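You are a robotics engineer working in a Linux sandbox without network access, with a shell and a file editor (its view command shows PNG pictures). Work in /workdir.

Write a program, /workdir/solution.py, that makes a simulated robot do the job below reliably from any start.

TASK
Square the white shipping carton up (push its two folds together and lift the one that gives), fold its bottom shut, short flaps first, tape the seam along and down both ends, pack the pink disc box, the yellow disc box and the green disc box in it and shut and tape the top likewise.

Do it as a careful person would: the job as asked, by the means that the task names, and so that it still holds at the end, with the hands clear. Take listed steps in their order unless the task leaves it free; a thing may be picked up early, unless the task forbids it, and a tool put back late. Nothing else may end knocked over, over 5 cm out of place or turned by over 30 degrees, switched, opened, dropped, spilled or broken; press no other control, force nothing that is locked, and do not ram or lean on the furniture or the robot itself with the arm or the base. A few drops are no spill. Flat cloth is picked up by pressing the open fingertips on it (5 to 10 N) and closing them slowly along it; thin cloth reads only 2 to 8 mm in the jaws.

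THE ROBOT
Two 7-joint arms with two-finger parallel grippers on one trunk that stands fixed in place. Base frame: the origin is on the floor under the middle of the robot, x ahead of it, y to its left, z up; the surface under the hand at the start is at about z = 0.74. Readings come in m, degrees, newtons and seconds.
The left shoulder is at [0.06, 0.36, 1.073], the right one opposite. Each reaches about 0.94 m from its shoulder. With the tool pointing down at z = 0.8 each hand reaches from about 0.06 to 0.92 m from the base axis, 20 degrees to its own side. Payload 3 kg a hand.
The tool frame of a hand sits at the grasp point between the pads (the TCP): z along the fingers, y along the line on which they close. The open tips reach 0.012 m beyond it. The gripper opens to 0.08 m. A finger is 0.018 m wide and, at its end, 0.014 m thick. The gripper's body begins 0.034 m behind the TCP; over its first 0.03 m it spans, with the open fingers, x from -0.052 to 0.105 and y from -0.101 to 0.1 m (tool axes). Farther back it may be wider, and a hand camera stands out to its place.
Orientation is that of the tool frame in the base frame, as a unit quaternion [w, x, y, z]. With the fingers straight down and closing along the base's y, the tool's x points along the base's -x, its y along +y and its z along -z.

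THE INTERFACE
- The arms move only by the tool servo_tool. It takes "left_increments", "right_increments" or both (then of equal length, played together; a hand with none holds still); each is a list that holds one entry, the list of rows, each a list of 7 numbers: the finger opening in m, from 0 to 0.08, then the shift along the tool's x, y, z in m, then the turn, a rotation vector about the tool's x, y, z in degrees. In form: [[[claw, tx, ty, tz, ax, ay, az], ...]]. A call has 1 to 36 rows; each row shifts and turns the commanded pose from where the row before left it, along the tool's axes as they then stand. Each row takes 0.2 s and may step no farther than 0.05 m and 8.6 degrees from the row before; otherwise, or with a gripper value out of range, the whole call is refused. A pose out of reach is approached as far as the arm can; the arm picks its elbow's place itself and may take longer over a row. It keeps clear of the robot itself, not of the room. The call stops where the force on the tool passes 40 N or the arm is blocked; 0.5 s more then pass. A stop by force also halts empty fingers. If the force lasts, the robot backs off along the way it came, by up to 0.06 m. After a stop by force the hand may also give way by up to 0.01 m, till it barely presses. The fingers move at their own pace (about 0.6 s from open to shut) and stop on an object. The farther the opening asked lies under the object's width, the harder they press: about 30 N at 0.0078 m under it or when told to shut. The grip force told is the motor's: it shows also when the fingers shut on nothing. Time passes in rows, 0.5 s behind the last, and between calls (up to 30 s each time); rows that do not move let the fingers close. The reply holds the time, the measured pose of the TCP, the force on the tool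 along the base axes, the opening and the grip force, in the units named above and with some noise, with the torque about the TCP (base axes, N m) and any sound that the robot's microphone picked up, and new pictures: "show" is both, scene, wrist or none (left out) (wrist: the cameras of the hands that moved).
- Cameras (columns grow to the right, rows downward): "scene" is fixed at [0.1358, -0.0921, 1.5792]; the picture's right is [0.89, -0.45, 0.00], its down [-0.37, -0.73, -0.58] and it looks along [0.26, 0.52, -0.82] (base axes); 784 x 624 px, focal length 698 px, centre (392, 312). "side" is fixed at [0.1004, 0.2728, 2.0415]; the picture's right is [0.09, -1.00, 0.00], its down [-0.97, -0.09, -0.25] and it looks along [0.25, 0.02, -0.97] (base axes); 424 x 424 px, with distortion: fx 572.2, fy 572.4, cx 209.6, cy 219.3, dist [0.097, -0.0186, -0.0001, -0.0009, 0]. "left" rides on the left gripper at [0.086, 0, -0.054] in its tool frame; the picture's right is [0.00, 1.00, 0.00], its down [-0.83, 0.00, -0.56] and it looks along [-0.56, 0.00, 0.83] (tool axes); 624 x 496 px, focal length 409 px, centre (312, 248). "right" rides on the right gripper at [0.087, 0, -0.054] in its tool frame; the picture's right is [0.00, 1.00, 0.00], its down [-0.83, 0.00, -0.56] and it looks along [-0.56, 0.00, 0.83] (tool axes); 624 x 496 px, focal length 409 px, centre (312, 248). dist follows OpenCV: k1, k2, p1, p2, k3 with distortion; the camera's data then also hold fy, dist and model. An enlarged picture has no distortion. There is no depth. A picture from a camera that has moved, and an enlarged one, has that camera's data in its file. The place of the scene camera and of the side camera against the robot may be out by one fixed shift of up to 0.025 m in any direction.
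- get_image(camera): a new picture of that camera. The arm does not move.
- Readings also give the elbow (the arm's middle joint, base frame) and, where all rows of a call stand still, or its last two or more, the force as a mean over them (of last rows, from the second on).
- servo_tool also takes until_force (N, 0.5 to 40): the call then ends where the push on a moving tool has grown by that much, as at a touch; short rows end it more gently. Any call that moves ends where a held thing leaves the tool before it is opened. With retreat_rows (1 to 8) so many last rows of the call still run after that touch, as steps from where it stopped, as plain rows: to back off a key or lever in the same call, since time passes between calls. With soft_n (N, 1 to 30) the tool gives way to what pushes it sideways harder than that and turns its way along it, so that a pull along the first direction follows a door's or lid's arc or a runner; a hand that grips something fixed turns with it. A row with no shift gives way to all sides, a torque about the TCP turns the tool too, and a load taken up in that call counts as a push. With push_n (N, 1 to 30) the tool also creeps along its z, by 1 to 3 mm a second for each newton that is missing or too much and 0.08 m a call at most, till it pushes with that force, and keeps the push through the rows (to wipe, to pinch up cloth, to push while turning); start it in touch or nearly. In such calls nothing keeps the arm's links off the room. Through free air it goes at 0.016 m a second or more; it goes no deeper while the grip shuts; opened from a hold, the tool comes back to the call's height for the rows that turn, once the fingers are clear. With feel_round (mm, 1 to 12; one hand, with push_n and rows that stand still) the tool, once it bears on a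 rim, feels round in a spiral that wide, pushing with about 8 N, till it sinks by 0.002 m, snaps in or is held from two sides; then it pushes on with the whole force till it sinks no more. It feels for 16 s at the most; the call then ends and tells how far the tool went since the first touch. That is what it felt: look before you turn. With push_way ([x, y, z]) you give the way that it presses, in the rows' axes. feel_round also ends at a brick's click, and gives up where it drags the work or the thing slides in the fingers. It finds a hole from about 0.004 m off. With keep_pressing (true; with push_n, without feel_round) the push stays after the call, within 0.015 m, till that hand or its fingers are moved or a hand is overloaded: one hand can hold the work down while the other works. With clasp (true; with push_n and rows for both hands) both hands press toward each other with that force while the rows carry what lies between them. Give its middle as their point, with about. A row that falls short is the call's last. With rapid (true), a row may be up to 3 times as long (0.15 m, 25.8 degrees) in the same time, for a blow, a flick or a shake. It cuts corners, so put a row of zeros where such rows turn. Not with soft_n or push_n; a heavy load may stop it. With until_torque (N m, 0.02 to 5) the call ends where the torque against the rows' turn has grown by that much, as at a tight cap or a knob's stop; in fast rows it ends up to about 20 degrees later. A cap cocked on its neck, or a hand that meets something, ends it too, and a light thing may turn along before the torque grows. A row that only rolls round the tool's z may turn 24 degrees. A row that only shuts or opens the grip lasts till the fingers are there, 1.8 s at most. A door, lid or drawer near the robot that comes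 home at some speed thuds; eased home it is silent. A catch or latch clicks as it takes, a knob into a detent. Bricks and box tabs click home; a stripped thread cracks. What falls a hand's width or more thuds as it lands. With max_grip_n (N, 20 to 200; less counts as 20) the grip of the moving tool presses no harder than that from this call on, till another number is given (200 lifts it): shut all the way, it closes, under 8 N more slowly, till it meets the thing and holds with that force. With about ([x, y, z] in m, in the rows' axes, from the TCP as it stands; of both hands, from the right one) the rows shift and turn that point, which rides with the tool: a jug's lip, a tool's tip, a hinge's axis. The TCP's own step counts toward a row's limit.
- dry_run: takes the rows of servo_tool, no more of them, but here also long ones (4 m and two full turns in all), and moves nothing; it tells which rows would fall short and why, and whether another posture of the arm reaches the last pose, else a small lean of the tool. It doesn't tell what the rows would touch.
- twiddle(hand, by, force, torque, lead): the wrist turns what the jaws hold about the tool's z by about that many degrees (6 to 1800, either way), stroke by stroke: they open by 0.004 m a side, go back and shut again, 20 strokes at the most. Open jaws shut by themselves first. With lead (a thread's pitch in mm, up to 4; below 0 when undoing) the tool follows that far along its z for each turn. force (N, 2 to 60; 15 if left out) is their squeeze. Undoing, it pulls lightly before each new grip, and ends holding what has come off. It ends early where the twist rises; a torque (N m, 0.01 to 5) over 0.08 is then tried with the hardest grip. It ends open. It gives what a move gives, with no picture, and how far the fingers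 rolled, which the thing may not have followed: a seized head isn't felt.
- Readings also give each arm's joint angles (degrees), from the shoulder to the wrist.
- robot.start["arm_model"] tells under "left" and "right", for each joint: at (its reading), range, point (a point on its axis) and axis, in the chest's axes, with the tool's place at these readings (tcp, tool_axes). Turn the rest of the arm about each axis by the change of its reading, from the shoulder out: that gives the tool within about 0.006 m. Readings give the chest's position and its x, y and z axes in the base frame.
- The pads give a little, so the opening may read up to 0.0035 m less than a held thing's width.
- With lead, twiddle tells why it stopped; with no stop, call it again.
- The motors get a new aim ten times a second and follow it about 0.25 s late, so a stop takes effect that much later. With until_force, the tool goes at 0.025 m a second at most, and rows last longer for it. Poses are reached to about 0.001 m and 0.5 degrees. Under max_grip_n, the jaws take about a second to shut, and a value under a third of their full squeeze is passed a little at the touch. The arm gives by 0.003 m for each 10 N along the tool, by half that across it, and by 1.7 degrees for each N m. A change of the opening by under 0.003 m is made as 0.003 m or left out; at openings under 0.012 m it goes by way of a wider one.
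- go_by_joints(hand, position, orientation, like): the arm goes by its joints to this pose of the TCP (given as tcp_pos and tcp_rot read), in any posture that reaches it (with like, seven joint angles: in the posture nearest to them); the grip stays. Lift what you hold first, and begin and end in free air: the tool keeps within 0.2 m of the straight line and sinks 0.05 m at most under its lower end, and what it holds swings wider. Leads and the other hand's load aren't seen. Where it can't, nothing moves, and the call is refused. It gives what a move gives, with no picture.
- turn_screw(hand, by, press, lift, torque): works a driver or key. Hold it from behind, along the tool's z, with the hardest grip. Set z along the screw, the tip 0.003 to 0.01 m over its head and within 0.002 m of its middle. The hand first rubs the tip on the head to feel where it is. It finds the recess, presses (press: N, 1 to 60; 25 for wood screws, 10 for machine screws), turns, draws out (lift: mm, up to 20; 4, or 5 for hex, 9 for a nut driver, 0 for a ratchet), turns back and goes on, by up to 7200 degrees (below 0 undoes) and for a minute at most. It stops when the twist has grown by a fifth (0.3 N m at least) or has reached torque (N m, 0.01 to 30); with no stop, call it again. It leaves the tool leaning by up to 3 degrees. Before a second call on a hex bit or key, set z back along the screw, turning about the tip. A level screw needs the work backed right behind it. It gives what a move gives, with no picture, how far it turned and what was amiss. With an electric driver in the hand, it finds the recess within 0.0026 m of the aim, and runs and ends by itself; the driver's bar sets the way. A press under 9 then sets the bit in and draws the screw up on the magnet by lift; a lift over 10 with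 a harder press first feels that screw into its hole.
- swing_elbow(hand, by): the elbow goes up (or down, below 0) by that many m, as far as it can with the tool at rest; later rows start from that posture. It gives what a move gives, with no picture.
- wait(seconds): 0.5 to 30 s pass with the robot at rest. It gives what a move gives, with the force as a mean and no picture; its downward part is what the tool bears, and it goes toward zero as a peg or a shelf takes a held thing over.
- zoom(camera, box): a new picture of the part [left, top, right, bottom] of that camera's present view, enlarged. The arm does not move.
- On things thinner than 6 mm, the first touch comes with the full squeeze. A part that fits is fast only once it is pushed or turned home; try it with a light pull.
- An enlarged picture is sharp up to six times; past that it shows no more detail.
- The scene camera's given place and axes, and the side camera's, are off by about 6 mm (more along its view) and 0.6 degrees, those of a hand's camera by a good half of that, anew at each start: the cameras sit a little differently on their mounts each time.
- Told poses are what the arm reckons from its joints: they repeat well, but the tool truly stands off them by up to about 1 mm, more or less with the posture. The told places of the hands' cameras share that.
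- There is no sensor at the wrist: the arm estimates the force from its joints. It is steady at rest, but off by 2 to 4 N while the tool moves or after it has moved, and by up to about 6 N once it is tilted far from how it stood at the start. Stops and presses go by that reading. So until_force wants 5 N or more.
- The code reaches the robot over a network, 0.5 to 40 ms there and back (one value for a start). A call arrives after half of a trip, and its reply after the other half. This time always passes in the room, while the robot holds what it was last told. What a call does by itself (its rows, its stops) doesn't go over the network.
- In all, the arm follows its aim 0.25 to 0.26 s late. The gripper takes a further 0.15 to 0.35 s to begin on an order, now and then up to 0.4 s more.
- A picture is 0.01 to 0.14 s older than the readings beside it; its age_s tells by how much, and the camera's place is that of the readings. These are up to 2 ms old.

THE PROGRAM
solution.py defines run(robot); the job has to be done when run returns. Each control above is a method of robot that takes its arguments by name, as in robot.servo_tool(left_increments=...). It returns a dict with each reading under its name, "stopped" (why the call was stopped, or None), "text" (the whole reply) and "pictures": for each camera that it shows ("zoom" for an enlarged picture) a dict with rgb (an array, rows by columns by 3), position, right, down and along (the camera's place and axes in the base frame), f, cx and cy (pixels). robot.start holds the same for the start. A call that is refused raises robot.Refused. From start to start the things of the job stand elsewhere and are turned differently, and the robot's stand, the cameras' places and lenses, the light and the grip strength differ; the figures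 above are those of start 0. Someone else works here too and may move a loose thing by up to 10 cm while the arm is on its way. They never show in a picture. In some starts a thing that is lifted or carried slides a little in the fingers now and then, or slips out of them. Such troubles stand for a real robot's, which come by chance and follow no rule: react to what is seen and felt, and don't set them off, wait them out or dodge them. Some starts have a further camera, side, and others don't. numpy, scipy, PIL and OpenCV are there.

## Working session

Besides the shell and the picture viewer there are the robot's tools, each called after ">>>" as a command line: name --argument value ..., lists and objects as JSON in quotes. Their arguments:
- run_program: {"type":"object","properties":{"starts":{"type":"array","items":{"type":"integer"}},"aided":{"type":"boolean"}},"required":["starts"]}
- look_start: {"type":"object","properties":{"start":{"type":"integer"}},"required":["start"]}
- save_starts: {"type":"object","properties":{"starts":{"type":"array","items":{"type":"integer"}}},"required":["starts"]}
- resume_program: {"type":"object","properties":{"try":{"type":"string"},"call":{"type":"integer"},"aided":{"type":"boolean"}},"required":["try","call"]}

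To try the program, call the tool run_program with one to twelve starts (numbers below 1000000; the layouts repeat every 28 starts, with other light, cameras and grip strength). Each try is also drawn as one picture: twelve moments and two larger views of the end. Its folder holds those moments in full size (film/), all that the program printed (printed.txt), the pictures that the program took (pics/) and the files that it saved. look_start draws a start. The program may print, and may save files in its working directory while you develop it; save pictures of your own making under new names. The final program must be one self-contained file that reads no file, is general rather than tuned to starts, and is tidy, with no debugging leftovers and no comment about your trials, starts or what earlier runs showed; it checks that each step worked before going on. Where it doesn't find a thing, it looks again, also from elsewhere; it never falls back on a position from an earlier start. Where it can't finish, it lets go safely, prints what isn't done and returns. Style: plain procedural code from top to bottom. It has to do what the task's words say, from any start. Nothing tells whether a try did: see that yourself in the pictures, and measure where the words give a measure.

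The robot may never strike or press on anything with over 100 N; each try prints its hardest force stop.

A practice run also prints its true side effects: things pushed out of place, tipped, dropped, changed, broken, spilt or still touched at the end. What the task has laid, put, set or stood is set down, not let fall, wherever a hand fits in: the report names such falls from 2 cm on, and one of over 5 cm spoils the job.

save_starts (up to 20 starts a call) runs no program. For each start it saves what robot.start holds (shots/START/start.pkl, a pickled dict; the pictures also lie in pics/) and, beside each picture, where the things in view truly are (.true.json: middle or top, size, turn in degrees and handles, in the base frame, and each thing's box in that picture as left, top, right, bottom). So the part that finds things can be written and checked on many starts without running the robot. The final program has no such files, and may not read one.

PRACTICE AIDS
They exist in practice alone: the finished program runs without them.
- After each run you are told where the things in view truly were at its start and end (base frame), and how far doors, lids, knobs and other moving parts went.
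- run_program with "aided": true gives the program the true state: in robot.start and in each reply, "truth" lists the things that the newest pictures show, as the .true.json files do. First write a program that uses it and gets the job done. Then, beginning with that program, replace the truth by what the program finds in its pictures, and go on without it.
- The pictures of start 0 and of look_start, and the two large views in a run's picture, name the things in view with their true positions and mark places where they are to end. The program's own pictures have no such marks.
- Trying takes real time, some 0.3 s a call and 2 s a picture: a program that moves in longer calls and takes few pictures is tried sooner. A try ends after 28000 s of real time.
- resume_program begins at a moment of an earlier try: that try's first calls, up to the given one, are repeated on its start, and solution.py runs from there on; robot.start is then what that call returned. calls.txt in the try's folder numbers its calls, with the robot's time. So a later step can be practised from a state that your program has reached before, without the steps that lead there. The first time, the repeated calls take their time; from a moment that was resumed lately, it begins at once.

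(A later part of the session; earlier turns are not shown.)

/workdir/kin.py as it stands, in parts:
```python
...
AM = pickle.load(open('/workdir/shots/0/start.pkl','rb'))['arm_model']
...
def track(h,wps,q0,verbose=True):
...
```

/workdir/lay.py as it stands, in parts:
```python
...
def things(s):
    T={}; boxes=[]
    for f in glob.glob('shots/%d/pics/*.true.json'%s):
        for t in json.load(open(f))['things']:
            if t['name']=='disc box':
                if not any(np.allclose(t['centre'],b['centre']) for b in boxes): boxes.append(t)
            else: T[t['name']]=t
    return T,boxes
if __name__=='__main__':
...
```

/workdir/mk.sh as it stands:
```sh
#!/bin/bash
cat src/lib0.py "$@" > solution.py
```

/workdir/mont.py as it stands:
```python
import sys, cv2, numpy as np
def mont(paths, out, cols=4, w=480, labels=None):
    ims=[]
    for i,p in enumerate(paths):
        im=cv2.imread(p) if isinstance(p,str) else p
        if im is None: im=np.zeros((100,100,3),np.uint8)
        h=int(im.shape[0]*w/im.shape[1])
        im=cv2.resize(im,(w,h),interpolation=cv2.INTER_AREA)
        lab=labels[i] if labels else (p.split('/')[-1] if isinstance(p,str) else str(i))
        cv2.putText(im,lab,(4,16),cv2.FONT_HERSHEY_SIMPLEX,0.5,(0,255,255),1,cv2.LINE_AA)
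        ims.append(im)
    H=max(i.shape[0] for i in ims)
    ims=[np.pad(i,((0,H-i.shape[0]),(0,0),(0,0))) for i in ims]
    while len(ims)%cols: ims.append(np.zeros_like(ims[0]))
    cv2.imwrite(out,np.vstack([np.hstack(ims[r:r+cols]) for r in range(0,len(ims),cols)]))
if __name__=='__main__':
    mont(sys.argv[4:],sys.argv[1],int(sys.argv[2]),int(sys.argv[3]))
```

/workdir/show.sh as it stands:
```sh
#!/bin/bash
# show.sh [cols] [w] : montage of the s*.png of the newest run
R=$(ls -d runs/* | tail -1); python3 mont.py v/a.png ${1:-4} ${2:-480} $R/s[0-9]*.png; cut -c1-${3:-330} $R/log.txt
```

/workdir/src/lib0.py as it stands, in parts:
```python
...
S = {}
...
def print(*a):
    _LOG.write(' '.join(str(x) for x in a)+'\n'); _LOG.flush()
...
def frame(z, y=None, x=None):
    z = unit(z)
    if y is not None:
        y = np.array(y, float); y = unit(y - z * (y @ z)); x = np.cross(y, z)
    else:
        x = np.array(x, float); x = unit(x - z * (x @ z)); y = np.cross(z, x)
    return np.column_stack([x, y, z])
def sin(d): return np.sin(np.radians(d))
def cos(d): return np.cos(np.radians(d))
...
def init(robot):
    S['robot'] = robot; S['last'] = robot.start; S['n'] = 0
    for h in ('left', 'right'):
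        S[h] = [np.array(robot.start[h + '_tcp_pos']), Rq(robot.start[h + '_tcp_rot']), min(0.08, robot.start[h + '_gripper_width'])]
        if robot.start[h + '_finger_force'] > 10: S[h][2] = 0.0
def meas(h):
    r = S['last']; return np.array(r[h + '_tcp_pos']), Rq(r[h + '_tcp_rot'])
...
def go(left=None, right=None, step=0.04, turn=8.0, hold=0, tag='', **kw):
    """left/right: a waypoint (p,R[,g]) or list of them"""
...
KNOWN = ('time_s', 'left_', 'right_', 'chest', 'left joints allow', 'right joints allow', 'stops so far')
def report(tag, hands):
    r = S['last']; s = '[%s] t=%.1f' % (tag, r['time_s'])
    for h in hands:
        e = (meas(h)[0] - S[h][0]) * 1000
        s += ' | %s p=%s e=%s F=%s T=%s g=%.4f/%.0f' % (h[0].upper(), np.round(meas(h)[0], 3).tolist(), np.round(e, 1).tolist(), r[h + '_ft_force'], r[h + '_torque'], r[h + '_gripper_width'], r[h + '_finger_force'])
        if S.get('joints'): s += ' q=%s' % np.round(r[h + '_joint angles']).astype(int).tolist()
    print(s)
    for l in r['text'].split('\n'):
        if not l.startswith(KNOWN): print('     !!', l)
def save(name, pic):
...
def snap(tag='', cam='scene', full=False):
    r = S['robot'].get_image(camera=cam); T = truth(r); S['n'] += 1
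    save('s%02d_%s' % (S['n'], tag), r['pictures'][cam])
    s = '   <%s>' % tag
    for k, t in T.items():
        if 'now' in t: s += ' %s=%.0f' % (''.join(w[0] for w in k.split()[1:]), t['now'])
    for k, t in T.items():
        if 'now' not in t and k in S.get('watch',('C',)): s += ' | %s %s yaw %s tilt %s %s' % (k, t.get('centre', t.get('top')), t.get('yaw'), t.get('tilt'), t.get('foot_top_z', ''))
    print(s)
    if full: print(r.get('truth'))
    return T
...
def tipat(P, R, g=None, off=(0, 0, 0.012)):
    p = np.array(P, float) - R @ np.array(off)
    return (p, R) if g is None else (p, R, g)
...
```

View /workdir/v/a.png

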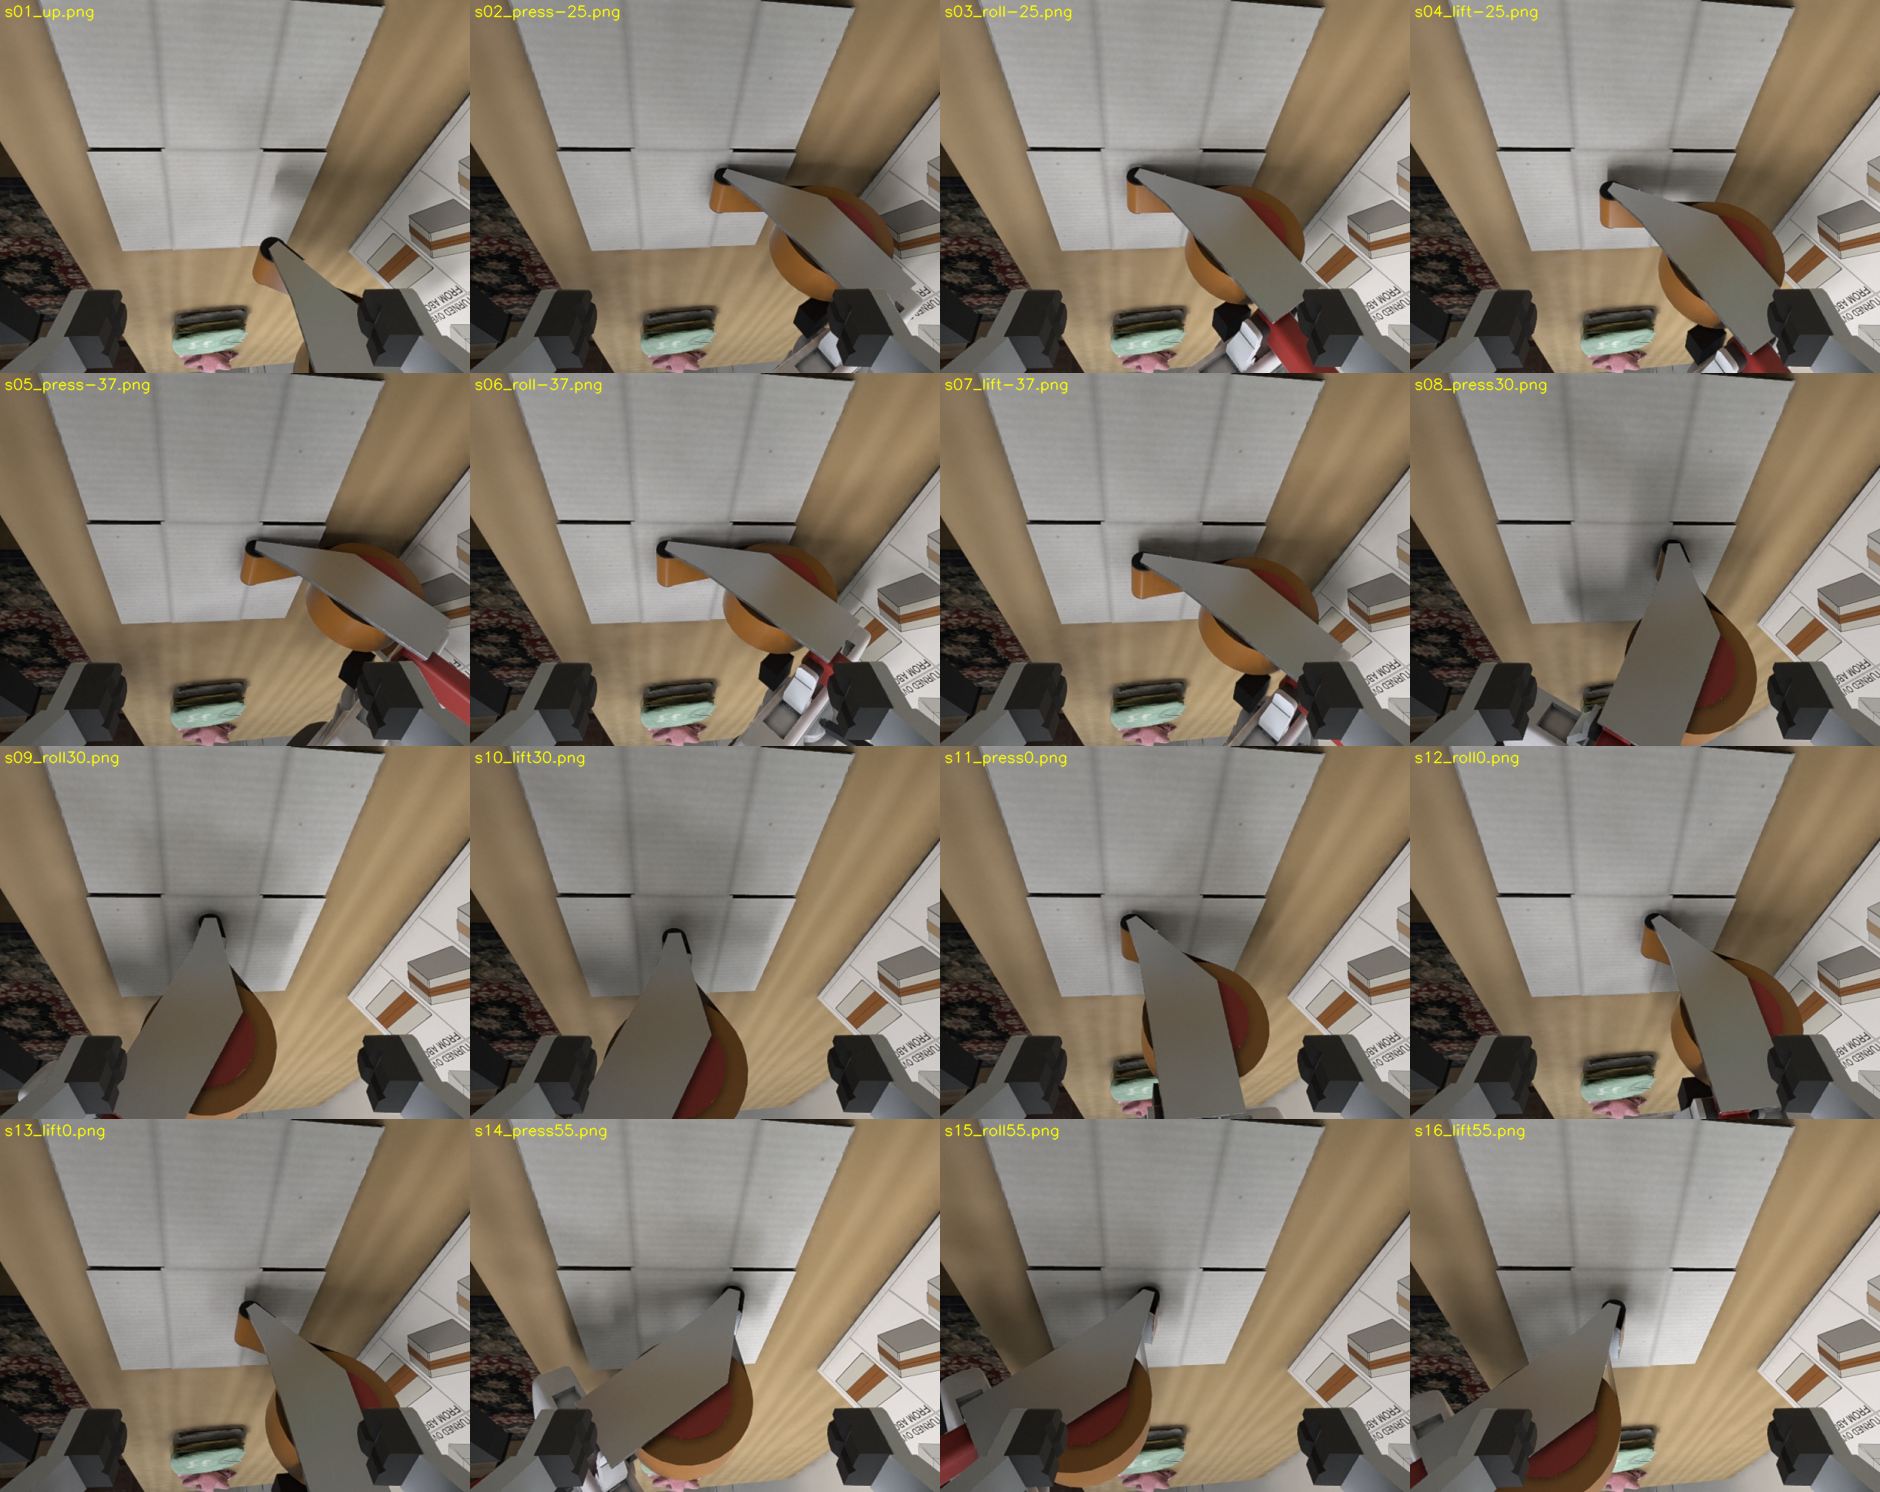

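```bash
cd /workdir; python3 - <<'EOF'
s=open('lay.py').read()
s=s.replace("    return T,boxes","""    if 'white shipping carton' not in T:
        for n,off in (('back wall',0.14),('left wall',-0.03),('right wall',0.17)):
            t=T.get('white shipping carton '+n)
            if t:
                w=-np.array(t['axis']); u=np.array([w[1],-w[0],0]); T['white shipping carton']=dict(centre=list(np.array(t['centre'])-off*u),yaw=float(np.degrees(np.arctan2(u[1],u[0])))); break
    return T,boxes""")
open('lay.py','w').write(s)
EOF
python3 lay.py
```

```text
(no output)
```

View /workdir/v/a.png

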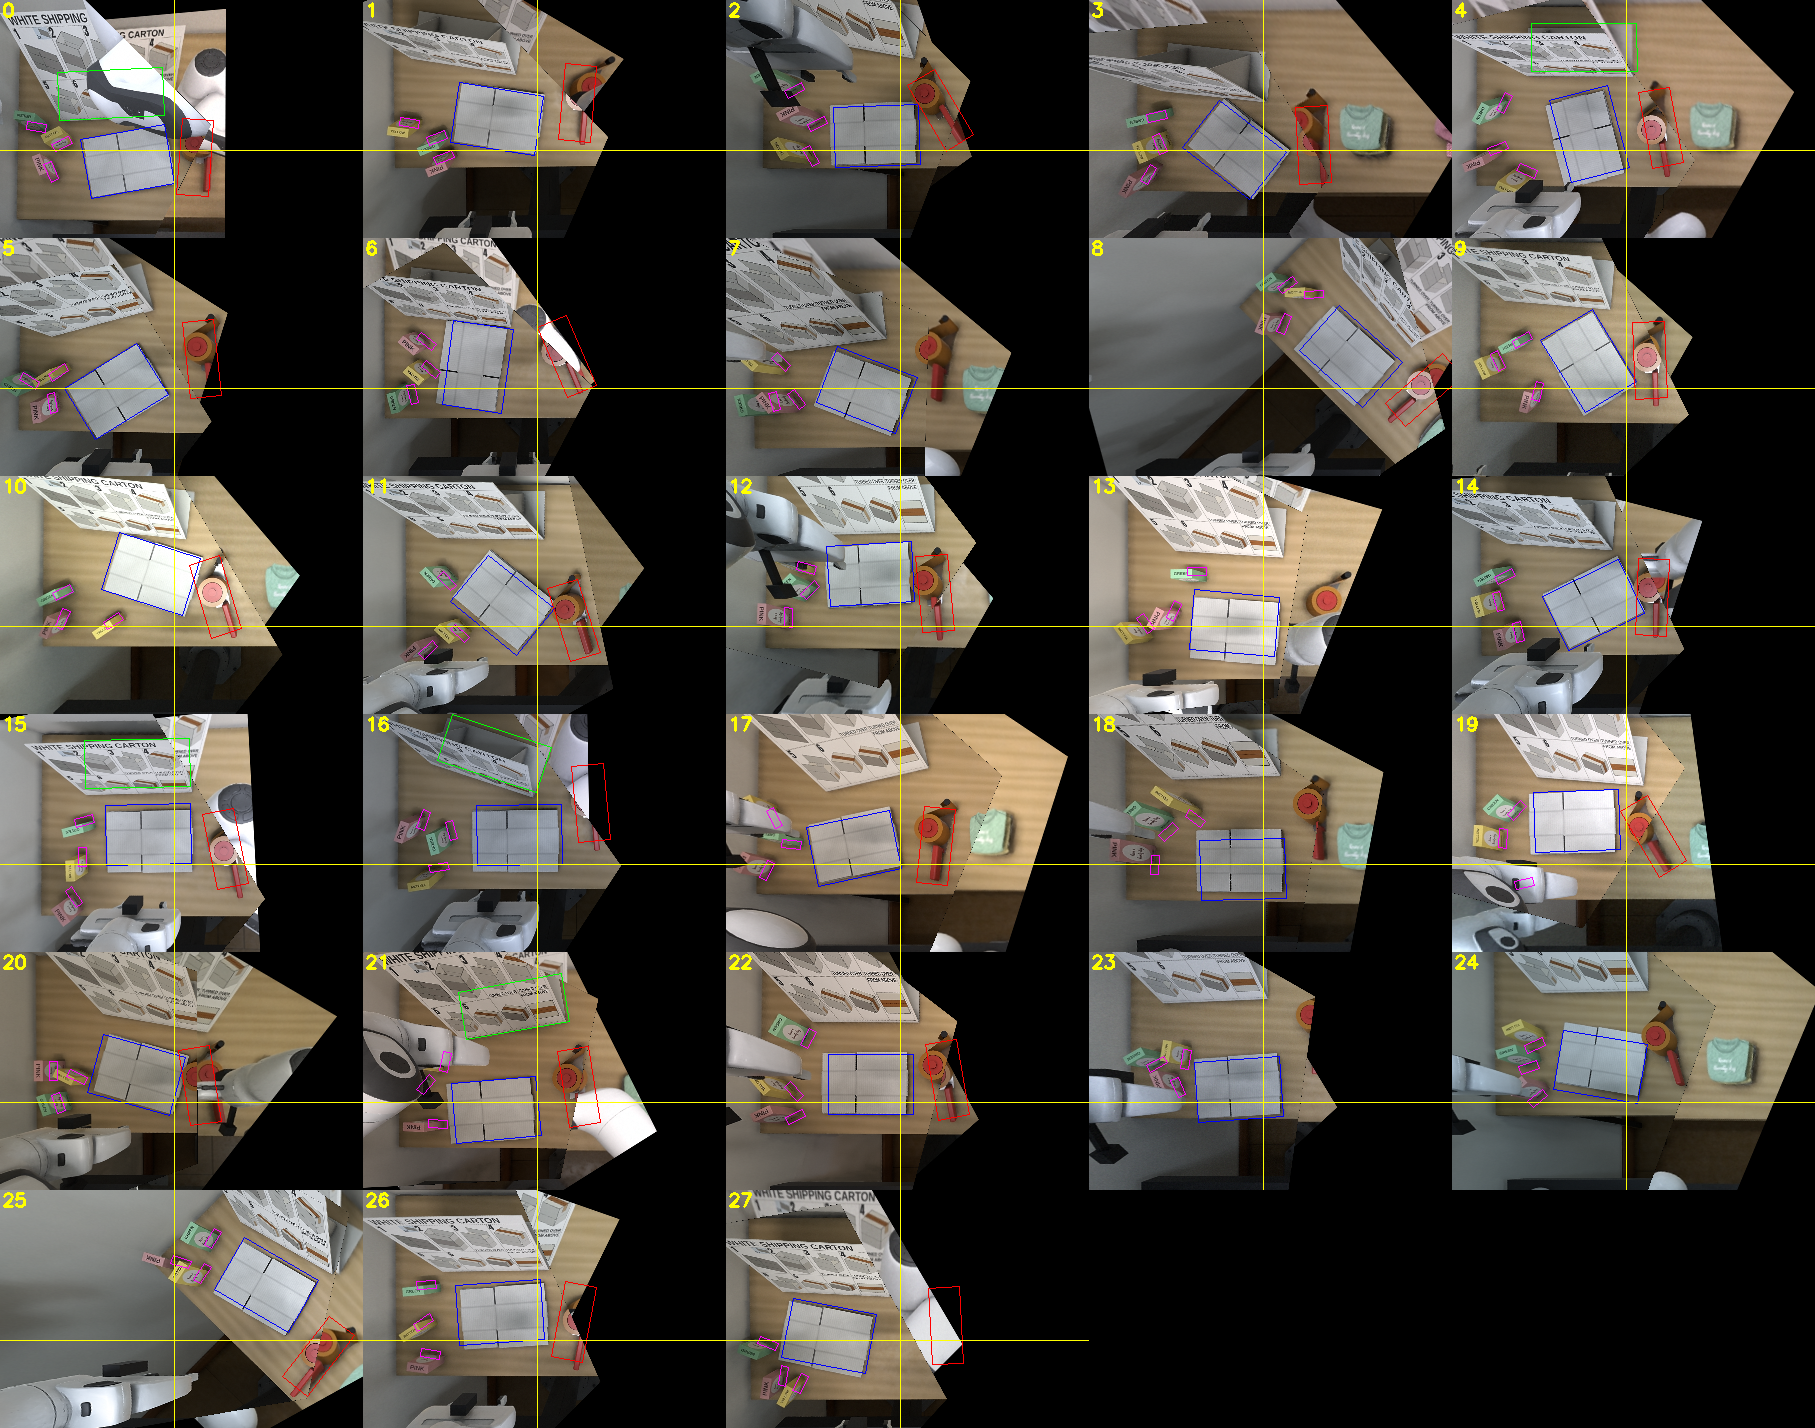

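```bash
cd /workdir; cat > src/e4.py <<'EOF'
def run(robot):
    init(robot); S['watch']=('C',)
    C = np.array([0.57,0.19,0.74]); u = -Y; w = X
    PL = C - 0.1*u; PR = C + 0.24*u
    RL = RR = frame(-Z, x=u)
    go((PL - 0.03*u + 0.25*Z, RL, 0.04), (PR + 0.03*u + 0.2*Z, RR, 0.04))
    go(tipat(PL - 0.02*u + 0.02*Z, RL), tipat(PR + 0.02*u + 0.02*Z, RR), step=0.02)
    go([tipat(PL - 0.02*u + .0005*Z, RL),tipat(PL - 0.009*u + .0005*Z, RL)], tipat(PR + 0.02*u + .001*Z, RR), tag='down', step=0.005)
    go(right=(S['right'][0]-0.04*u, RR), step=0.0015, until_force=6, tag='touch')
    p0 = S['right'][0].copy()
    for du, dz in ((0.006,0.0),(0.008,0.008),(0.014,0.016),(0.016,0.024)):
        go((None,None),(p0-du*u+dz*Z,RR), hold=2, step=0.003, tag='push')
    snap('p','left')
    def pose(th, back=0):
        ph = np.clip(th-22,0,60); sh = 0.12*(1-cos(min(th,90)))
        R = frame(-Z*cos(ph)+u*sin(ph), x=u)
        h = 0.018*sin(ph)+0.0005+0.03*np.clip((th-45)/45,0,1)
        L = PL + sh*u
        l = tipat(L + u*h*cos(th)/sin(th) + h*Z, R, off=(0.009,0,0.012))
        r = (p0 + (sh-0.14*(1-cos(th))-0.002+back)*u + (0.14*sin(th)-0.010)*Z, RR)
        return l, r
    prev=15
    for th in (30,60,90,110):
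        ps=[pose(a) for a in np.arange(prev,th+.1,5)]; prev=th
        go([p[0] for p in ps],[p[1] for p in ps],step=0.008,turn=4,hold=3,tag='th%d'%th); snap('a%d'%th)
        if th>30:
            go((None,None),pose(th,0.05)[1],step=0.008,hold=3,tag='rel'); snap('rel%d'%th)
            if th<110: go((None,None),pose(th-20,0.005)[1],step=0.008); prev=th-15
    go((S['left'][0]-0.02*u+0.02*Z,None),(S['right'][0]+0.03*u+0.1*Z,None),step=0.01); snap('free')
    robot.wait(seconds=10); snap('free10','left',full=True)
EOF
./mk.sh src/e4.py
```

```text
(no output)
```

>>> run_program --starts '[22]' --aided true

```text
start 22: the program ran to its end; ended at 47 s after 29 calls; force stops 0; side effects: none; picture: runs/014_start22/film.png
truly, at the start (base frame, m): white shipping carton middle [0.57, 0.19, 0.741], turned -90.0 degrees; disc box middle [0.439, 0.422, 0.778], turned 115.0 degrees; white shipping carton inside top [0.525, 0.19, 0.813], turned -90.0 degrees; disc box middle [0.542, 0.429, 0.778], turned 42.0 degrees; disc box middle [0.754, 0.37, 0.778], turned 150.0 degrees; white shipping carton back bottom flap middle [0.485, 0.05, 0.75], turned to 0.0 degrees (shut 90.0, open 0.0); white shipping carton right bottom flap middle [0.488, 0.02, 0.744], turned to -0.0 degrees (shut 90.0, open 0.0); white shipping carton back wall middle [0.57, 0.05, 0.75], turned to 178.0 degrees (shut 90.0, open 0.0); white shipping carton right wall middle [0.57, 0.02, 0.744], turned to 2.0 degrees (shut 90.0, open 0.0); white shipping carton back top flap middle [0.655, 0.05, 0.75], turned to 0.0 degrees (shut 90.0, open 0.0); white shipping carton right top flap middle [0.652, 0.02, 0.744], turned to -0.0 degrees (shut 90.0, open 0.0); red tape gun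 middle [0.589, -0.186, 0.769], turned 10.0 degrees; white shipping carton front bottom flap middle [0.485, 0.19, 0.741], turned to 0.0 degrees (shut 90.0, open 0.0); white shipping carton left bottom flap middle [0.488, 0.22, 0.747], turned to 0.0 degrees (shut 90.0, open 0.0); white shipping carton left wall middle [0.57, 0.22, 0.747], turned to 2.0 degrees (shut 90.0, open 0.0); white shipping carton front top flap middle [0.655, 0.19, 0.741], turned to 0.0 degrees (shut 90.0, open 0.0)
truly, at the end (base frame, m): white shipping carton middle [0.572, 0.155, 0.741], turned -90.0 degrees; disc box middle [0.439, 0.422, 0.778], turned 115.0 degrees; white shipping carton inside top [0.527, 0.155, 0.813], turned -90.0 degrees; disc box middle [0.542, 0.429, 0.778], turned 42.0 degrees; disc box middle [0.754, 0.37, 0.778], turned 150.0 degrees; white shipping carton left wall middle [0.572, 0.187, 0.758], turned to 11.1 degrees (shut 90.0, open 0.0); white shipping carton left bottom flap middle [0.49, 0.187, 0.758], turned to -0.0 degrees (shut 90.0, open 0.0); white shipping carton left top flap middle [0.654, 0.187, 0.758], turned to 0.0 degrees (shut 90.0, open 0.0); white shipping carton front bottom flap middle [0.486, 0.155, 0.742], turned to 0.9 degrees (shut 90.0, open 0.0); white shipping carton front top flap middle [0.657, 0.155, 0.742], turned to 0.3 degrees (shut 90.0, open 0.0); white shipping carton back wall middle [0.572, 0.018, 0.772], turned to 168.9 degrees (shut 90.0, open 0.0); white shipping carton right wall middle [0.572, -0.014, 0.755], turned to 11.1 degrees (shut 90.0, open 0.0); white shipping carton back bottom flap middle [0.486, 0.018, 0.772], turned to 0.0 degrees (shut 90.0, open 0.0); white shipping carton back top flap middle [0.657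, 0.018, 0.772], turned to 0.0 degrees (shut 90.0, open 0.0); red tape gun middle [0.589, -0.186, 0.769], turned 10.0 degrees; white shipping carton right bottom flap middle [0.49, -0.014, 0.755], turned to -0.0 degrees (shut 90.0, open 0.0)
truly, parts that move: white shipping carton back bottom flap turns from 90 (shut) to 0 (open) degrees: 0 at the start, 0 to 0 on the way, 0 at the end; white shipping carton right bottom flap turns from 90 (shut) to 0 (open) degrees: -0 at the start, -0 to -0 on the way, -0 at the end; white shipping carton back wall turns from 90 (shut) to 0 (open) degrees: 178 at the start, 136.3 to 178 on the way, 168.9 at the end; white shipping carton right wall turns from 90 (shut) to 0 (open) degrees: 2 at the start, 2 to 43.7 on the way, 11.1 at the end; white shipping carton back top flap turns from 90 (shut) to 0 (open) degrees: 0 at the start, 0 to 0 on the way, 0 at the end; white shipping carton right top flap turns from 90 (shut) to 0 (open) degrees: -0 at the start, -0 to -0 on the way, -0 at the end; white shipping carton front bottom flap turns from 90 (shut) to 0 (open) degrees: 0 at the start, 0 to 1.3 on the way, 0.9 at the end; white shipping carton left bottom flap turns from 90 (shut) to 0 (open) degrees: 0 at the start, 0 to 0 on the way, -0 at the end
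```

```bash
cd /workdir; ./show.sh 4 400 230
```

```text
[] t=3.0 | L p=[0.569, 0.32, 0.99] e=[-0.7, -0.3, 0.0] F=[-0.1, 0.0, 0.0] T=[-0.07, -0.06, 0.09] g=0.0400/0 | R p=[0.57, -0.079, 0.94] e=[-0.3, 0.6, 0.3] F=[-0.1, -1.5, 2.0] T=[0.06, 0.22, 0.12] g=0.0400/0
[] t=5.7 | L p=[0.57, 0.31, 0.772] e=[0.0, -0.3, 0.4] F=[0.3, 0.1, 0.7] T=[-0.01, 0.01, -0.09] g=0.0400/0 | R p=[0.57, -0.07, 0.772] e=[0.3, -0.0, 0.3] F=[0.7, -0.1, 0.9] T=[-0.04, 0.16, 0.09] g=0.0400/0
[down] t=7.6 | L p=[0.57, 0.299, 0.753] e=[-0.5, 0.1, 0.1] F=[0.6, 0.0, 0.4] T=[-0.03, 0.0, -0.01] g=0.0400/0 | R p=[0.57, -0.07, 0.753] e=[-0.5, 0.3, -0.4] F=[0.7, 0.2, 0.7] T=[-0.04, 0.14, 0.07] g=0.0400/0
[touch] t=10.3 | R p=[0.57, -0.058, 0.753] e=[0.0, 0.0, 0.0] F=[-0.2, -1.3, 0.1] T=[-0.04, 0.24, 0.0] g=0.0400/0
     !! stopped in row 11 (right hand): the force on the tool changed by as much as was asked; the commanded pose now lies on the row's line, as far along as the tool got
[push] t=11.6 | L p=[0.57, 0.303, 0.753] e=[-0.1, 4.1, 0.5] F=[0.4, 5.5, 1.0] T=[-0.05, 0.06, 0.0] g=0.0400/0 | R p=[0.57, -0.056, 0.753] e=[0.1, -3.5, 0.1] F=[0.1, -7.8, 1.6] T=[-0.05, 0.27, 0.05] g=0.0400/1
[push] t=13.1 | L p=[0.57, 0.304, 0.752] e=[-0.3, 4.9, 0.0] F=[0.5, 7.0, 0.6] T=[0.14, 0.02, -0.05] g=0.0400/1 | R p=[0.57, -0.055, 0.76] e=[0.1, -4.7, -1.3] F=[-0.9, -9.2, 0.1] T=[-0.21, -0.01, 0.03] g=0.0400/0
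[push] t=14.8 | L p=[0.57, 0.307, 0.753] e=[-0.2, 7.8, 0.1] F=[0.9, 12.6, 1.0] T=[0.31, 0.03, -0.04] g=0.0400/0 | R p=[0.57, -0.051, 0.767] e=[0.2, -7.2, -2.1] F=[-0.1, -16.4, 0.4] T=[0.05, 0.21, 0.17] g=0.0400/0
[push] t=16.4 | L p=[0.57, 0.307, 0.753] e=[-0.2, 8.4, 0.1] F=[0.7, 13.7, 1.0] T=[0.35, -0.01, -0.1] g=0.0400/0 | R p=[0.57, -0.05, 0.774] e=[0.2, -8.3, -2.3] F=[-0.2, -17.7, 0.6] T=[-0.08, 0.05, 0.22] g=0.0400/0
   <p> lw=2 rw=2 bw=178 lbf=0 ltf=0 rtf=-0 rbf=-0 fbf=0 ftf=0 btf=0 bbf=0
[th30] t=19.1 | L p=[0.57, 0.29, 0.753] e=[0.3, 11.1, -0.7] F=[0.0, 21.8, -4.6] T=[0.25, -0.11, -0.13] g=0.0400/0 | R p=[0.572, -0.064, 0.812] e=[1.5, -10.7, -0.9] F=[0.2, -22.2, 2.9] T=[-0.17, 0.4, 0.23] g=0.0400/0
   <a30> lw=2 rw=2 bw=178 lbf=0 ltf=0 rtf=-0 rbf=-0 fbf=0 ftf=0 btf=0 bbf=0
[th60] t=21.3 | L p=[0.572, 0.272, 0.756] e=[0.0, 0.0, 0.0] F=[0.7, 2.0, -0.7] T=[0.05, 0.02, -0.15] g=0.0400/0 | R p=[0.572, -0.057, 0.844] e=[0.0, 0.0, 0.0] F=[0.0, -3.1, 0.7] T=[0.04, 0.26, -0.02] g=0.0400/0
     !! the left forearm leant on something, up to 40 N
     !! stopped in row 9 (left hand): the arm was blocked (forearm on something outside); the commanded pose is now the measured one
   <a60> lw=44 rw=44 bw=136 lbf=0 ltf=0 rtf=-0 rbf=-0 btf=0 bbf=0 fbf=1 ftf=0
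[rel] t=23.6 | L p=[0.571, 0.271, 0.756] e=[-0.3, -1.0, 0.4] F=[0.8, -0.8, 0.3] T=[0.07, 0.02, -0.13] g=0.0400/0 | R p=[0.569, -0.096, 0.864] e=[-0.8, 0.3, 0.1] F=[0.9, -0.7, 0.3] T=[0.06, 0.28, 0.12] g=0.0400/0
     !! the left forearm leant on something, up to 13 N
   <rel60> lw=11 lbf=-0 ltf=0 rw=11 fbf=1 ftf=0 bw=169 rbf=-0 rtf=-0 bbf=0 btf=0
[] t=25.6 | L p=[0.571, 0.271, 0.756] e=[-0.4, -1.0, 0.4] F=[0.8, -0.8, 0.4] T=[0.07, 0.03, -0.13] g=0.0400/0 | R p=[0.57, -0.056, 0.833] e=[-0.4, 0.8, -0.2] F=[0.5, 0.0, -0.7] T=[-0.06, 0.15, -0.05] g=0.0400/0
     !! the left forearm leant on something, up to 12 N
[th90] t=26.7 | L p=[0.571, 0.262, 0.758] e=[0.0, 0.0, 0.0] F=[1.7, 0.3, 0.7] T=[0.02, 0.18, -0.01] g=0.0400/0 | R p=[0.57, -0.051, 0.839] e=[0.0, 0.0, 0.0] F=[0.2, 0.3, 0.4] T=[-0.04, 0.19, 0.06] g=0.0400/0
     !! the left forearm leant on something, up to 31 N
     !! stopped in row 3 (left hand): the arm was blocked (forearm on something outside); the commanded pose is now the measured one
   <a90> lw=11 rw=11 bw=169 lbf=-0 ltf=0 rbf=-0 rtf=-0 bbf=0 btf=0 fbf=1 ftf=0
[rel] t=29.4 | L p=[0.571, 0.262, 0.758] e=[0.1, -0.1, 0.1] F=[1.7, 0.3, 0.7] T=[0.0, 0.18, -0.02] g=0.0400/0 | R p=[0.57, -0.087, 0.883] e=[-0.6, -0.4, 0.3] F=[0.3, 0.3, -0.1] T=[-0.03, 0.11, 0.03] g=0.0400/0
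     !! the left forearm leant on something, up to 17 N
   <rel90> lw=11 lbf=-0 ltf=0 fbf=1 ftf=0 rw=11 bw=169 rbf=-0 rtf=-0 bbf=0 btf=0
[] t=31.0 | L p=[0.571, 0.262, 0.758] e=[0.1, -0.1, 0.1] F=[1.6, 0.3, 0.8] T=[0.02, 0.17, 0.02] g=0.0400/0 | R p=[0.57, -0.048, 0.875] e=[-0.4, -0.4, 0.3] F=[-0.4, -0.4, 1.9] T=[0.01, 0.19, 0.04] g=0.0400/0
     !! the left forearm leant on something, up to 15 N
[th110] t=32.5 | L p=[0.571, 0.261, 0.759] e=[0.0, 0.0, 0.0] F=[1.3, 0.4, -0.1] T=[-0.13, 0.11, 0.01] g=0.0400/0 | R p=[0.57, -0.048, 0.875] e=[0.0, 0.0, 0.0] F=[-0.9, -0.5, 1.4] T=[0.1, 0.09, 0.01] g=0.0400/0
     !! the left forearm leant on something, up to 27 N
     !! stopped in row 2 (left hand): the arm was blocked (forearm on something outside); the commanded pose is now the measured one
   <a110> lw=11 lbf=-0 ltf=0 bw=169 rw=11 fbf=1 ftf=0 bbf=0 rbf=-0 btf=0 rtf=-0
[rel] t=34.1 | L p=[0.571, 0.261, 0.759] e=[0.0, -0.1, 0.0] F=[1.3, -1.0, 0.0] T=[0.02, 0.13, -0.01] g=0.0400/0 | R p=[0.57, -0.039, 0.875] e=[-0.4, -0.7, 0.3] F=[0.5, -0.8, 1.2] T=[0.04, 0.15, 0.07] g=0.0400/0
   <rel110> lw=11 lbf=-0 ltf=0 bw=169 rw=11 fbf=1 ftf=0 bbf=0 btf=0 rbf=-0 rtf=-0
[] t=36.9 | L p=[0.572, 0.281, 0.779] e=[0.2, 0.0, 0.5] F=[1.3, -1.9, -1.9] T=[-0.02, 0.11, 0.0] g=0.0400/0 | R p=[0.57, -0.069, 0.974] e=[0.3, -0.3, -0.2] F=[0.3, -0.5, 0.5] T=[0.05, 0.14, 0.09] g=0.0400/0
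   <free> lw=11 lbf=-0 ltf=0 fbf=1 ftf=0 bw=169 rw=11 bbf=0 btf=0 rbf=-0 rtf=-0
   <free10> lw=11 lbf=-0 ltf=0 fbf=1 ftf=0 bw=169 rw=11 bbf=0 btf=0 rbf=-0 | C [0.572, 0.155, 0.741] yaw -90.0 tilt 0 [0.74, 0.743]
[{'name': 'white shipping carton', 'centre': [0.572, 0.155, 0.741], 'size': [0.2, 0.1, 0.003], 'yaw': -90.0, 'tilt': 0, 'foot_top_z': [0.74, 0.743]}, {'name': 'disc box', 'centre': [0.439, 0.422, 0.778], 'size': [0.076, 0.032, 0.0
```

View /workdir/v/a.png

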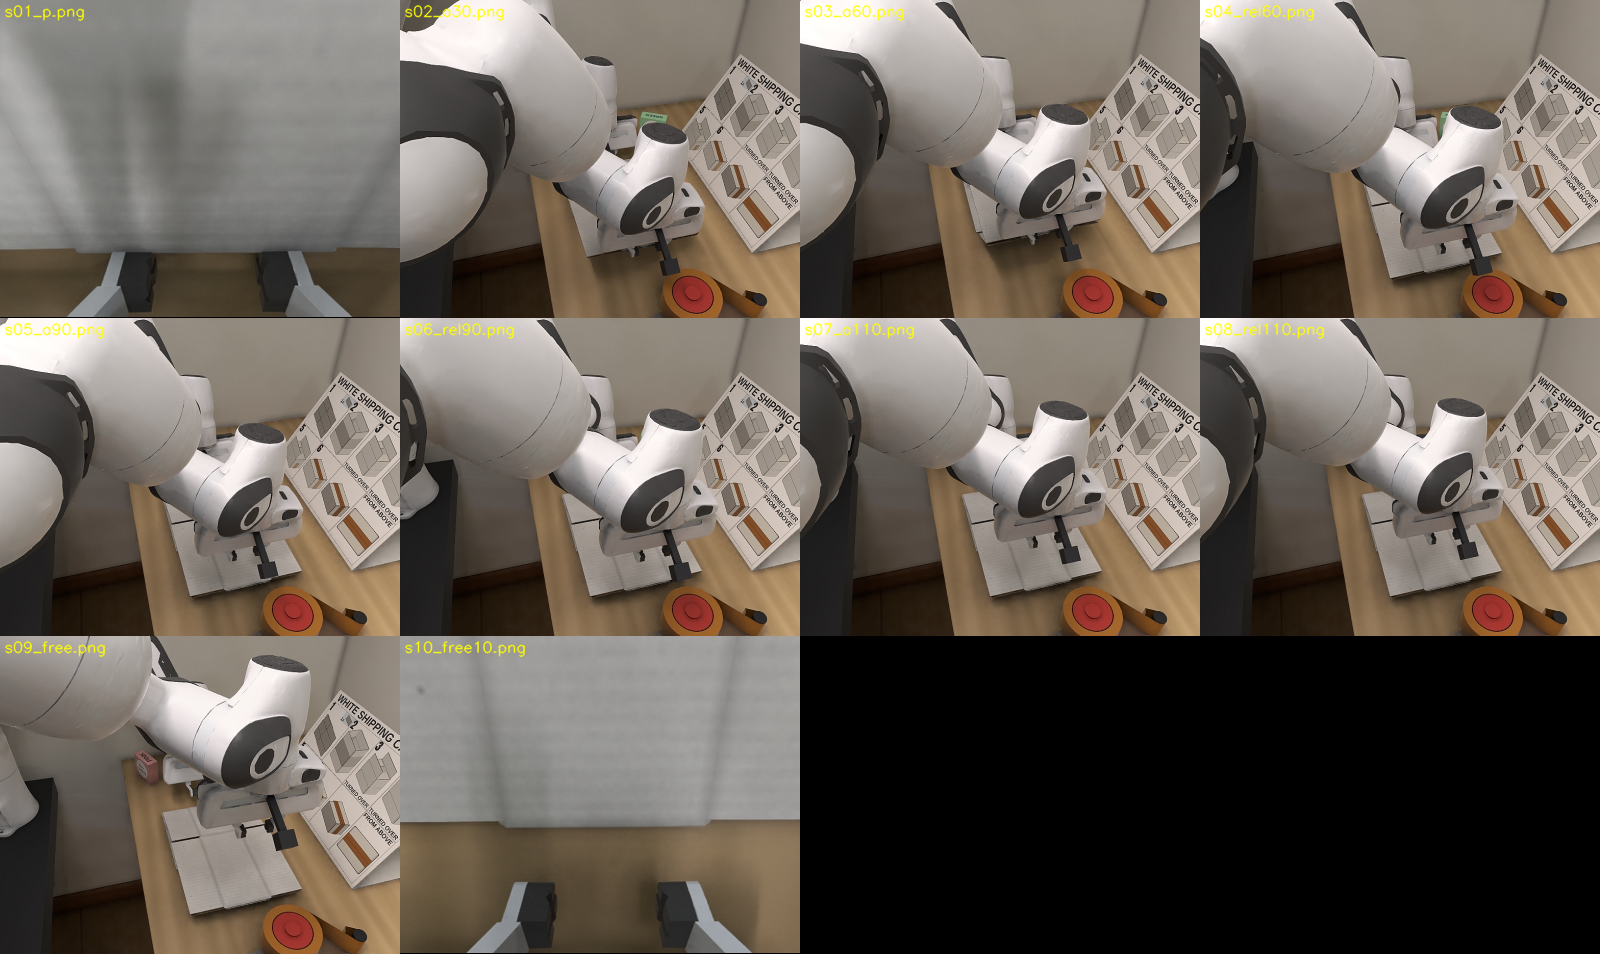

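```bash
cd /workdir; cat > t1.py <<'EOF'
from kin import *
st=pickle.load(open('shots/22/start.pkl','rb'))
print(AM['left']['range'], st['left_joint angles'], st['right_joint angles'])
u=-Y; A=np.array([0.57,0.09,0.74])
def poses(th,rho,sh=0):
    a=A+sh*u
    pl=a-0.2*cos(rho)*u+0.2*sin(rho)*Z; pr=a+0.14*cos(th-rho)*u+0.14*sin(th-rho)*Z
    tl=max(0,th-rho-22); tr=max(0,rho-50)
    return (pl,frame(-Z*cos(tl)+u*sin(tl),x=u)),(pr,frame(-Z*cos(tr)-u*sin(tr),x=u))
P=[poses(*a) for a in ((2,0),(20,0),(45,25),(80,50),(120,65),(95,78))]
for h,i in(('left',0),('right',1)):
    print(h); track(h,[(P[0][i][0]+0.2*Z,P[0][i][1])]+[p[i] for p in P],st[h+'_joint angles'])
EOF
python3 t1.py; grep -n "elbow" runs/014_start22/calls.txt | head -3; head -c 1500 runs/014_start22/calls.txt
```

```text
[[-164.0, 164.0], [-99.0, 99.0], [-164.0, 164.0], [6.0, 174.0], [-164.0, 164.0], [-33.0, 179.0], [-209.0, 119.0]] [4.1, -50.9, -11.1, 162.3, -9.2, 68.4, 0.8] [35.1, 1.5, 5.4, 115.3, -0.2, 63.3, 40.5]
left
  q [-3, 5, 11, 133, -2, 41, 99] err 0.0000 margin 13 maxdq 9 elbow [0.17 0.35 1.38] wrist [0.48 0.3  1.15]
  q [22, 34, -11, 130, 21, 17, 83] err 0.0000 margin 20 maxdq 8 elbow [0.29 0.28 1.29] wrist [0.48 0.28 0.95]
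  q [25, 34, -14, 130, 25, 18, 79] err 0.0000 margin 40 maxdq 5 elbow [0.29 0.27 1.29] wrist [0.48 0.27 0.95]
  q [41, 24, -29, 133, 24, 28, 83] err 0.0000 margin 36 maxdq 8 elbow [0.23 0.26 1.33] wrist [0.48 0.26 1.03]
  q [48, 15, -33, 132, 27, 37, 84] err 0.0000 margin 35 maxdq 5 elbow [0.19 0.28 1.36] wrist [0.48 0.24 1.1 ]
  q [40, 13, -27, 130, 57, 46, 60] err 0.0000 margin 43 maxdq 11 elbow [0.19 0.3  1.37] wrist [0.49 0.25 1.12]
  q [65, 16, -42, 124, 15, 45, 103] err 0.0000 margin 16 maxdq 12 elbow [0.17 0.25 1.36] wrist [0.48 0.15 1.14]
right
  q [25, 17, 7, 116, -3, 47, -57] err 0.0000 margin 57 maxdq 8 elbow [ 0.21 -0.28  1.35] wrist [ 0.5  -0.1   1.15]
  q [27, 40, 4, 114, -6, 26, -55] err 0.0000 margin 57 maxdq 5 elbow [ 0.3  -0.23  1.26] wrist [ 0.5  -0.1   0.95]
  q [27, 35, 5, 115, -6, 30, -54] err 0.0000 margin 59 maxdq 5 elbow [ 0.28 -0.24  1.28] wrist [ 0.5  -0.09  0.99]
  q [27, 35, 5, 115, -6, 30, -54] err 0.0000 margin 59 maxdq 0 elbow [ 0.28 -0.24  1.28] wrist [ 0.5  -0.09  0.99]
  q [27, 33, 5, 114, -5, 33, -54] err 0.0000 margin 60 maxdq 3 elbow [ 0.27 -0.24  1.29] wrist [ 0.5  -0.08  1.02]
  q [17, 30, 17, 116, 9, 28, -66] err 0.0000 margin 58 maxdq 7 elbow [ 0.27 -0.27  1.31] wrist [ 0.49 -0.08  1.05]
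  q [-4, 41, 33, 122, 23, 13, -92] err 0.0000 margin 46 maxdq 9 elbow [ 0.32 -0.33  1.27] wrist [ 0.48 -0.14  0.96]
1 3.0 s servo_tool
2 5.7 s servo_tool
3 7.6 s servo_tool
4 10.3 s servo_tool
5 11.6 s servo_tool
6 13.1 s servo_tool
7 14.8 s servo_tool
8 16.4 s servo_tool
9 16.4 s get_image
10 19.1 s servo_tool
11 19.1 s get_image
12 21.3 s servo_tool
13 21.3 s get_image
14 23.6 s servo_tool
15 23.7 s get_image
16 25.6 s servo_tool
17 26.7 s servo_tool
18 26.7 s get_image
19 29.4 s servo_tool
20 29.4 s get_image
21 31.0 s servo_tool
22 32.5 s servo_tool
23 32.6 s get_image
24 34.1 s servo_tool
25 34.1 s get_image
26 36.9 s servo_tool
27 36.9 s get_image
28 47.4 s wait
29 47.5 s get_image
```

```bash
cd /workdir; python3 - <<'EOF'
s=open('src/lib0.py').read()
s=s.replace("""        s += ' | %s p=%s e=%s F=%s T=%s g=%.4f/%.0f' % (h[0].upper(), np.round(meas(h)[0], 3).tolist(), np.round(e, 1).tolist(), r[h + '_ft_force'], r[h + '_torque'], r[h + '_gripper_width'], r[h + '_finger_force'])
        if S.get('joints'): s += ' q=%s' % np.round(r[h + '_joint angles']).astype(int).tolist()""",
"""        s += ' | %s p=%s e=%s F=%s' % (h[0].upper(), I(meas(h)[0] * 1000), I(e), I(r[h + '_ft_force']))
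        if S.get('torque'): s += ' T=%s' % r[h + '_torque']
        if S[h][2] < 0.005: s += ' g=%.1f' % (r[h + '_gripper_width'] * 1000)
        if S.get('joints'): s += ' q=%s el=%s' % (I(r[h + '_joint angles']), I(np.array(r[h + '_elbow']) * 100))""")
s=s.replace("def report(","def I(v): return ','.join('%d' % round(x) for x in v)\ndef report(")
s=s.replace("print('     !!', l)","print('     !!', l[:110])")
s=s.replace("""        if 'now' in t: s += ' %s=%.0f' % (''.join(w[0] for w in k.split()[1:]), t['now'])""","""        if 'now' in t and abs(t['now']) > 1.5 and k != 'C back wall': s += ' %s=%.0f' % (''.join(w[0] for w in k.split()[1:]), t['now'])""")
s=s.replace("    print(s)\n    for l in","    if tag or r['stopped']: print(s)\n    for l in")
open('src/lib0.py','w').write(s)
EOF
cat > src/e4.py <<'EOF'
def run(robot):
    init(robot); S['watch']=('C',); S['joints']=1
    C = np.array([0.57,0.19,0.74]); u = -Y; w = X
    PL = C - 0.1*u; PR = C + 0.24*u; A = C + 0.1*u
    RL = RR = frame(-Z, x=u)
    go((PL - 0.03*u + 0.25*Z, RL, 0.04), (PR + 0.03*u + 0.2*Z, RR, 0.04), tag='over')
    go(tipat(PL - 0.02*u + 0.02*Z, RL), tipat(PR + 0.02*u + 0.02*Z, RR), step=0.02)
    go([tipat(PL - 0.02*u + .0005*Z, RL),tipat(PL - 0.009*u + .0005*Z, RL)], tipat(PR + 0.02*u + .001*Z, RR), tag='down', step=0.005)
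    def poses(th,rho,pre):
        pl=A-(0.2*cos(rho)-pre/2)*u+(0.2*sin(rho)+0.004)*Z; pr=A+(0.14*cos(th-rho)-pre/2)*u+(0.14*sin(th-rho)+0.003)*Z
        tl=max(0,th-rho-22); tr=max(0,rho-48)
        return tipat(pl,frame(-Z*cos(tl)+u*sin(tl),x=u),off=(0.009,0,0.0085)), tipat(pr,frame(-Z*cos(tr)-u*sin(tr),x=u),off=(-0.009,0,0.005))
    keys=np.array([(2,0,0.0),(2,0,0.02),(6,0,0.028),(12,0,0.022),(20,0,0.016),(45,25,0.01),(80,50,0.006),(122,65,0.003),(95,72,0.002),(80,72,-0.005)])
    go(*poses(*keys[0]),step=0.005)
    for a,b in zip(keys,keys[1:]):
        n=int(np.ceil(max(abs(b-a)*[1/4,1/3,300]))); ps=[poses(*(a+(b-a)*i/n)) for i in range(1,n+1)]
        go([p[0] for p in ps],[p[1] for p in ps],hold=2,tag=str(b)); snap('a%d'%b[0],'scene' if b[0]>30 else 'left')
    go((S['left'][0]-0.03*u+0.05*Z,None),(S['right'][0]+0.04*u+0.03*Z,None),step=0.006); snap('free')
    robot.wait(seconds=10); snap('free10','scene')
EOF
./mk.sh src/e4.py
```

```text
(no output)
```

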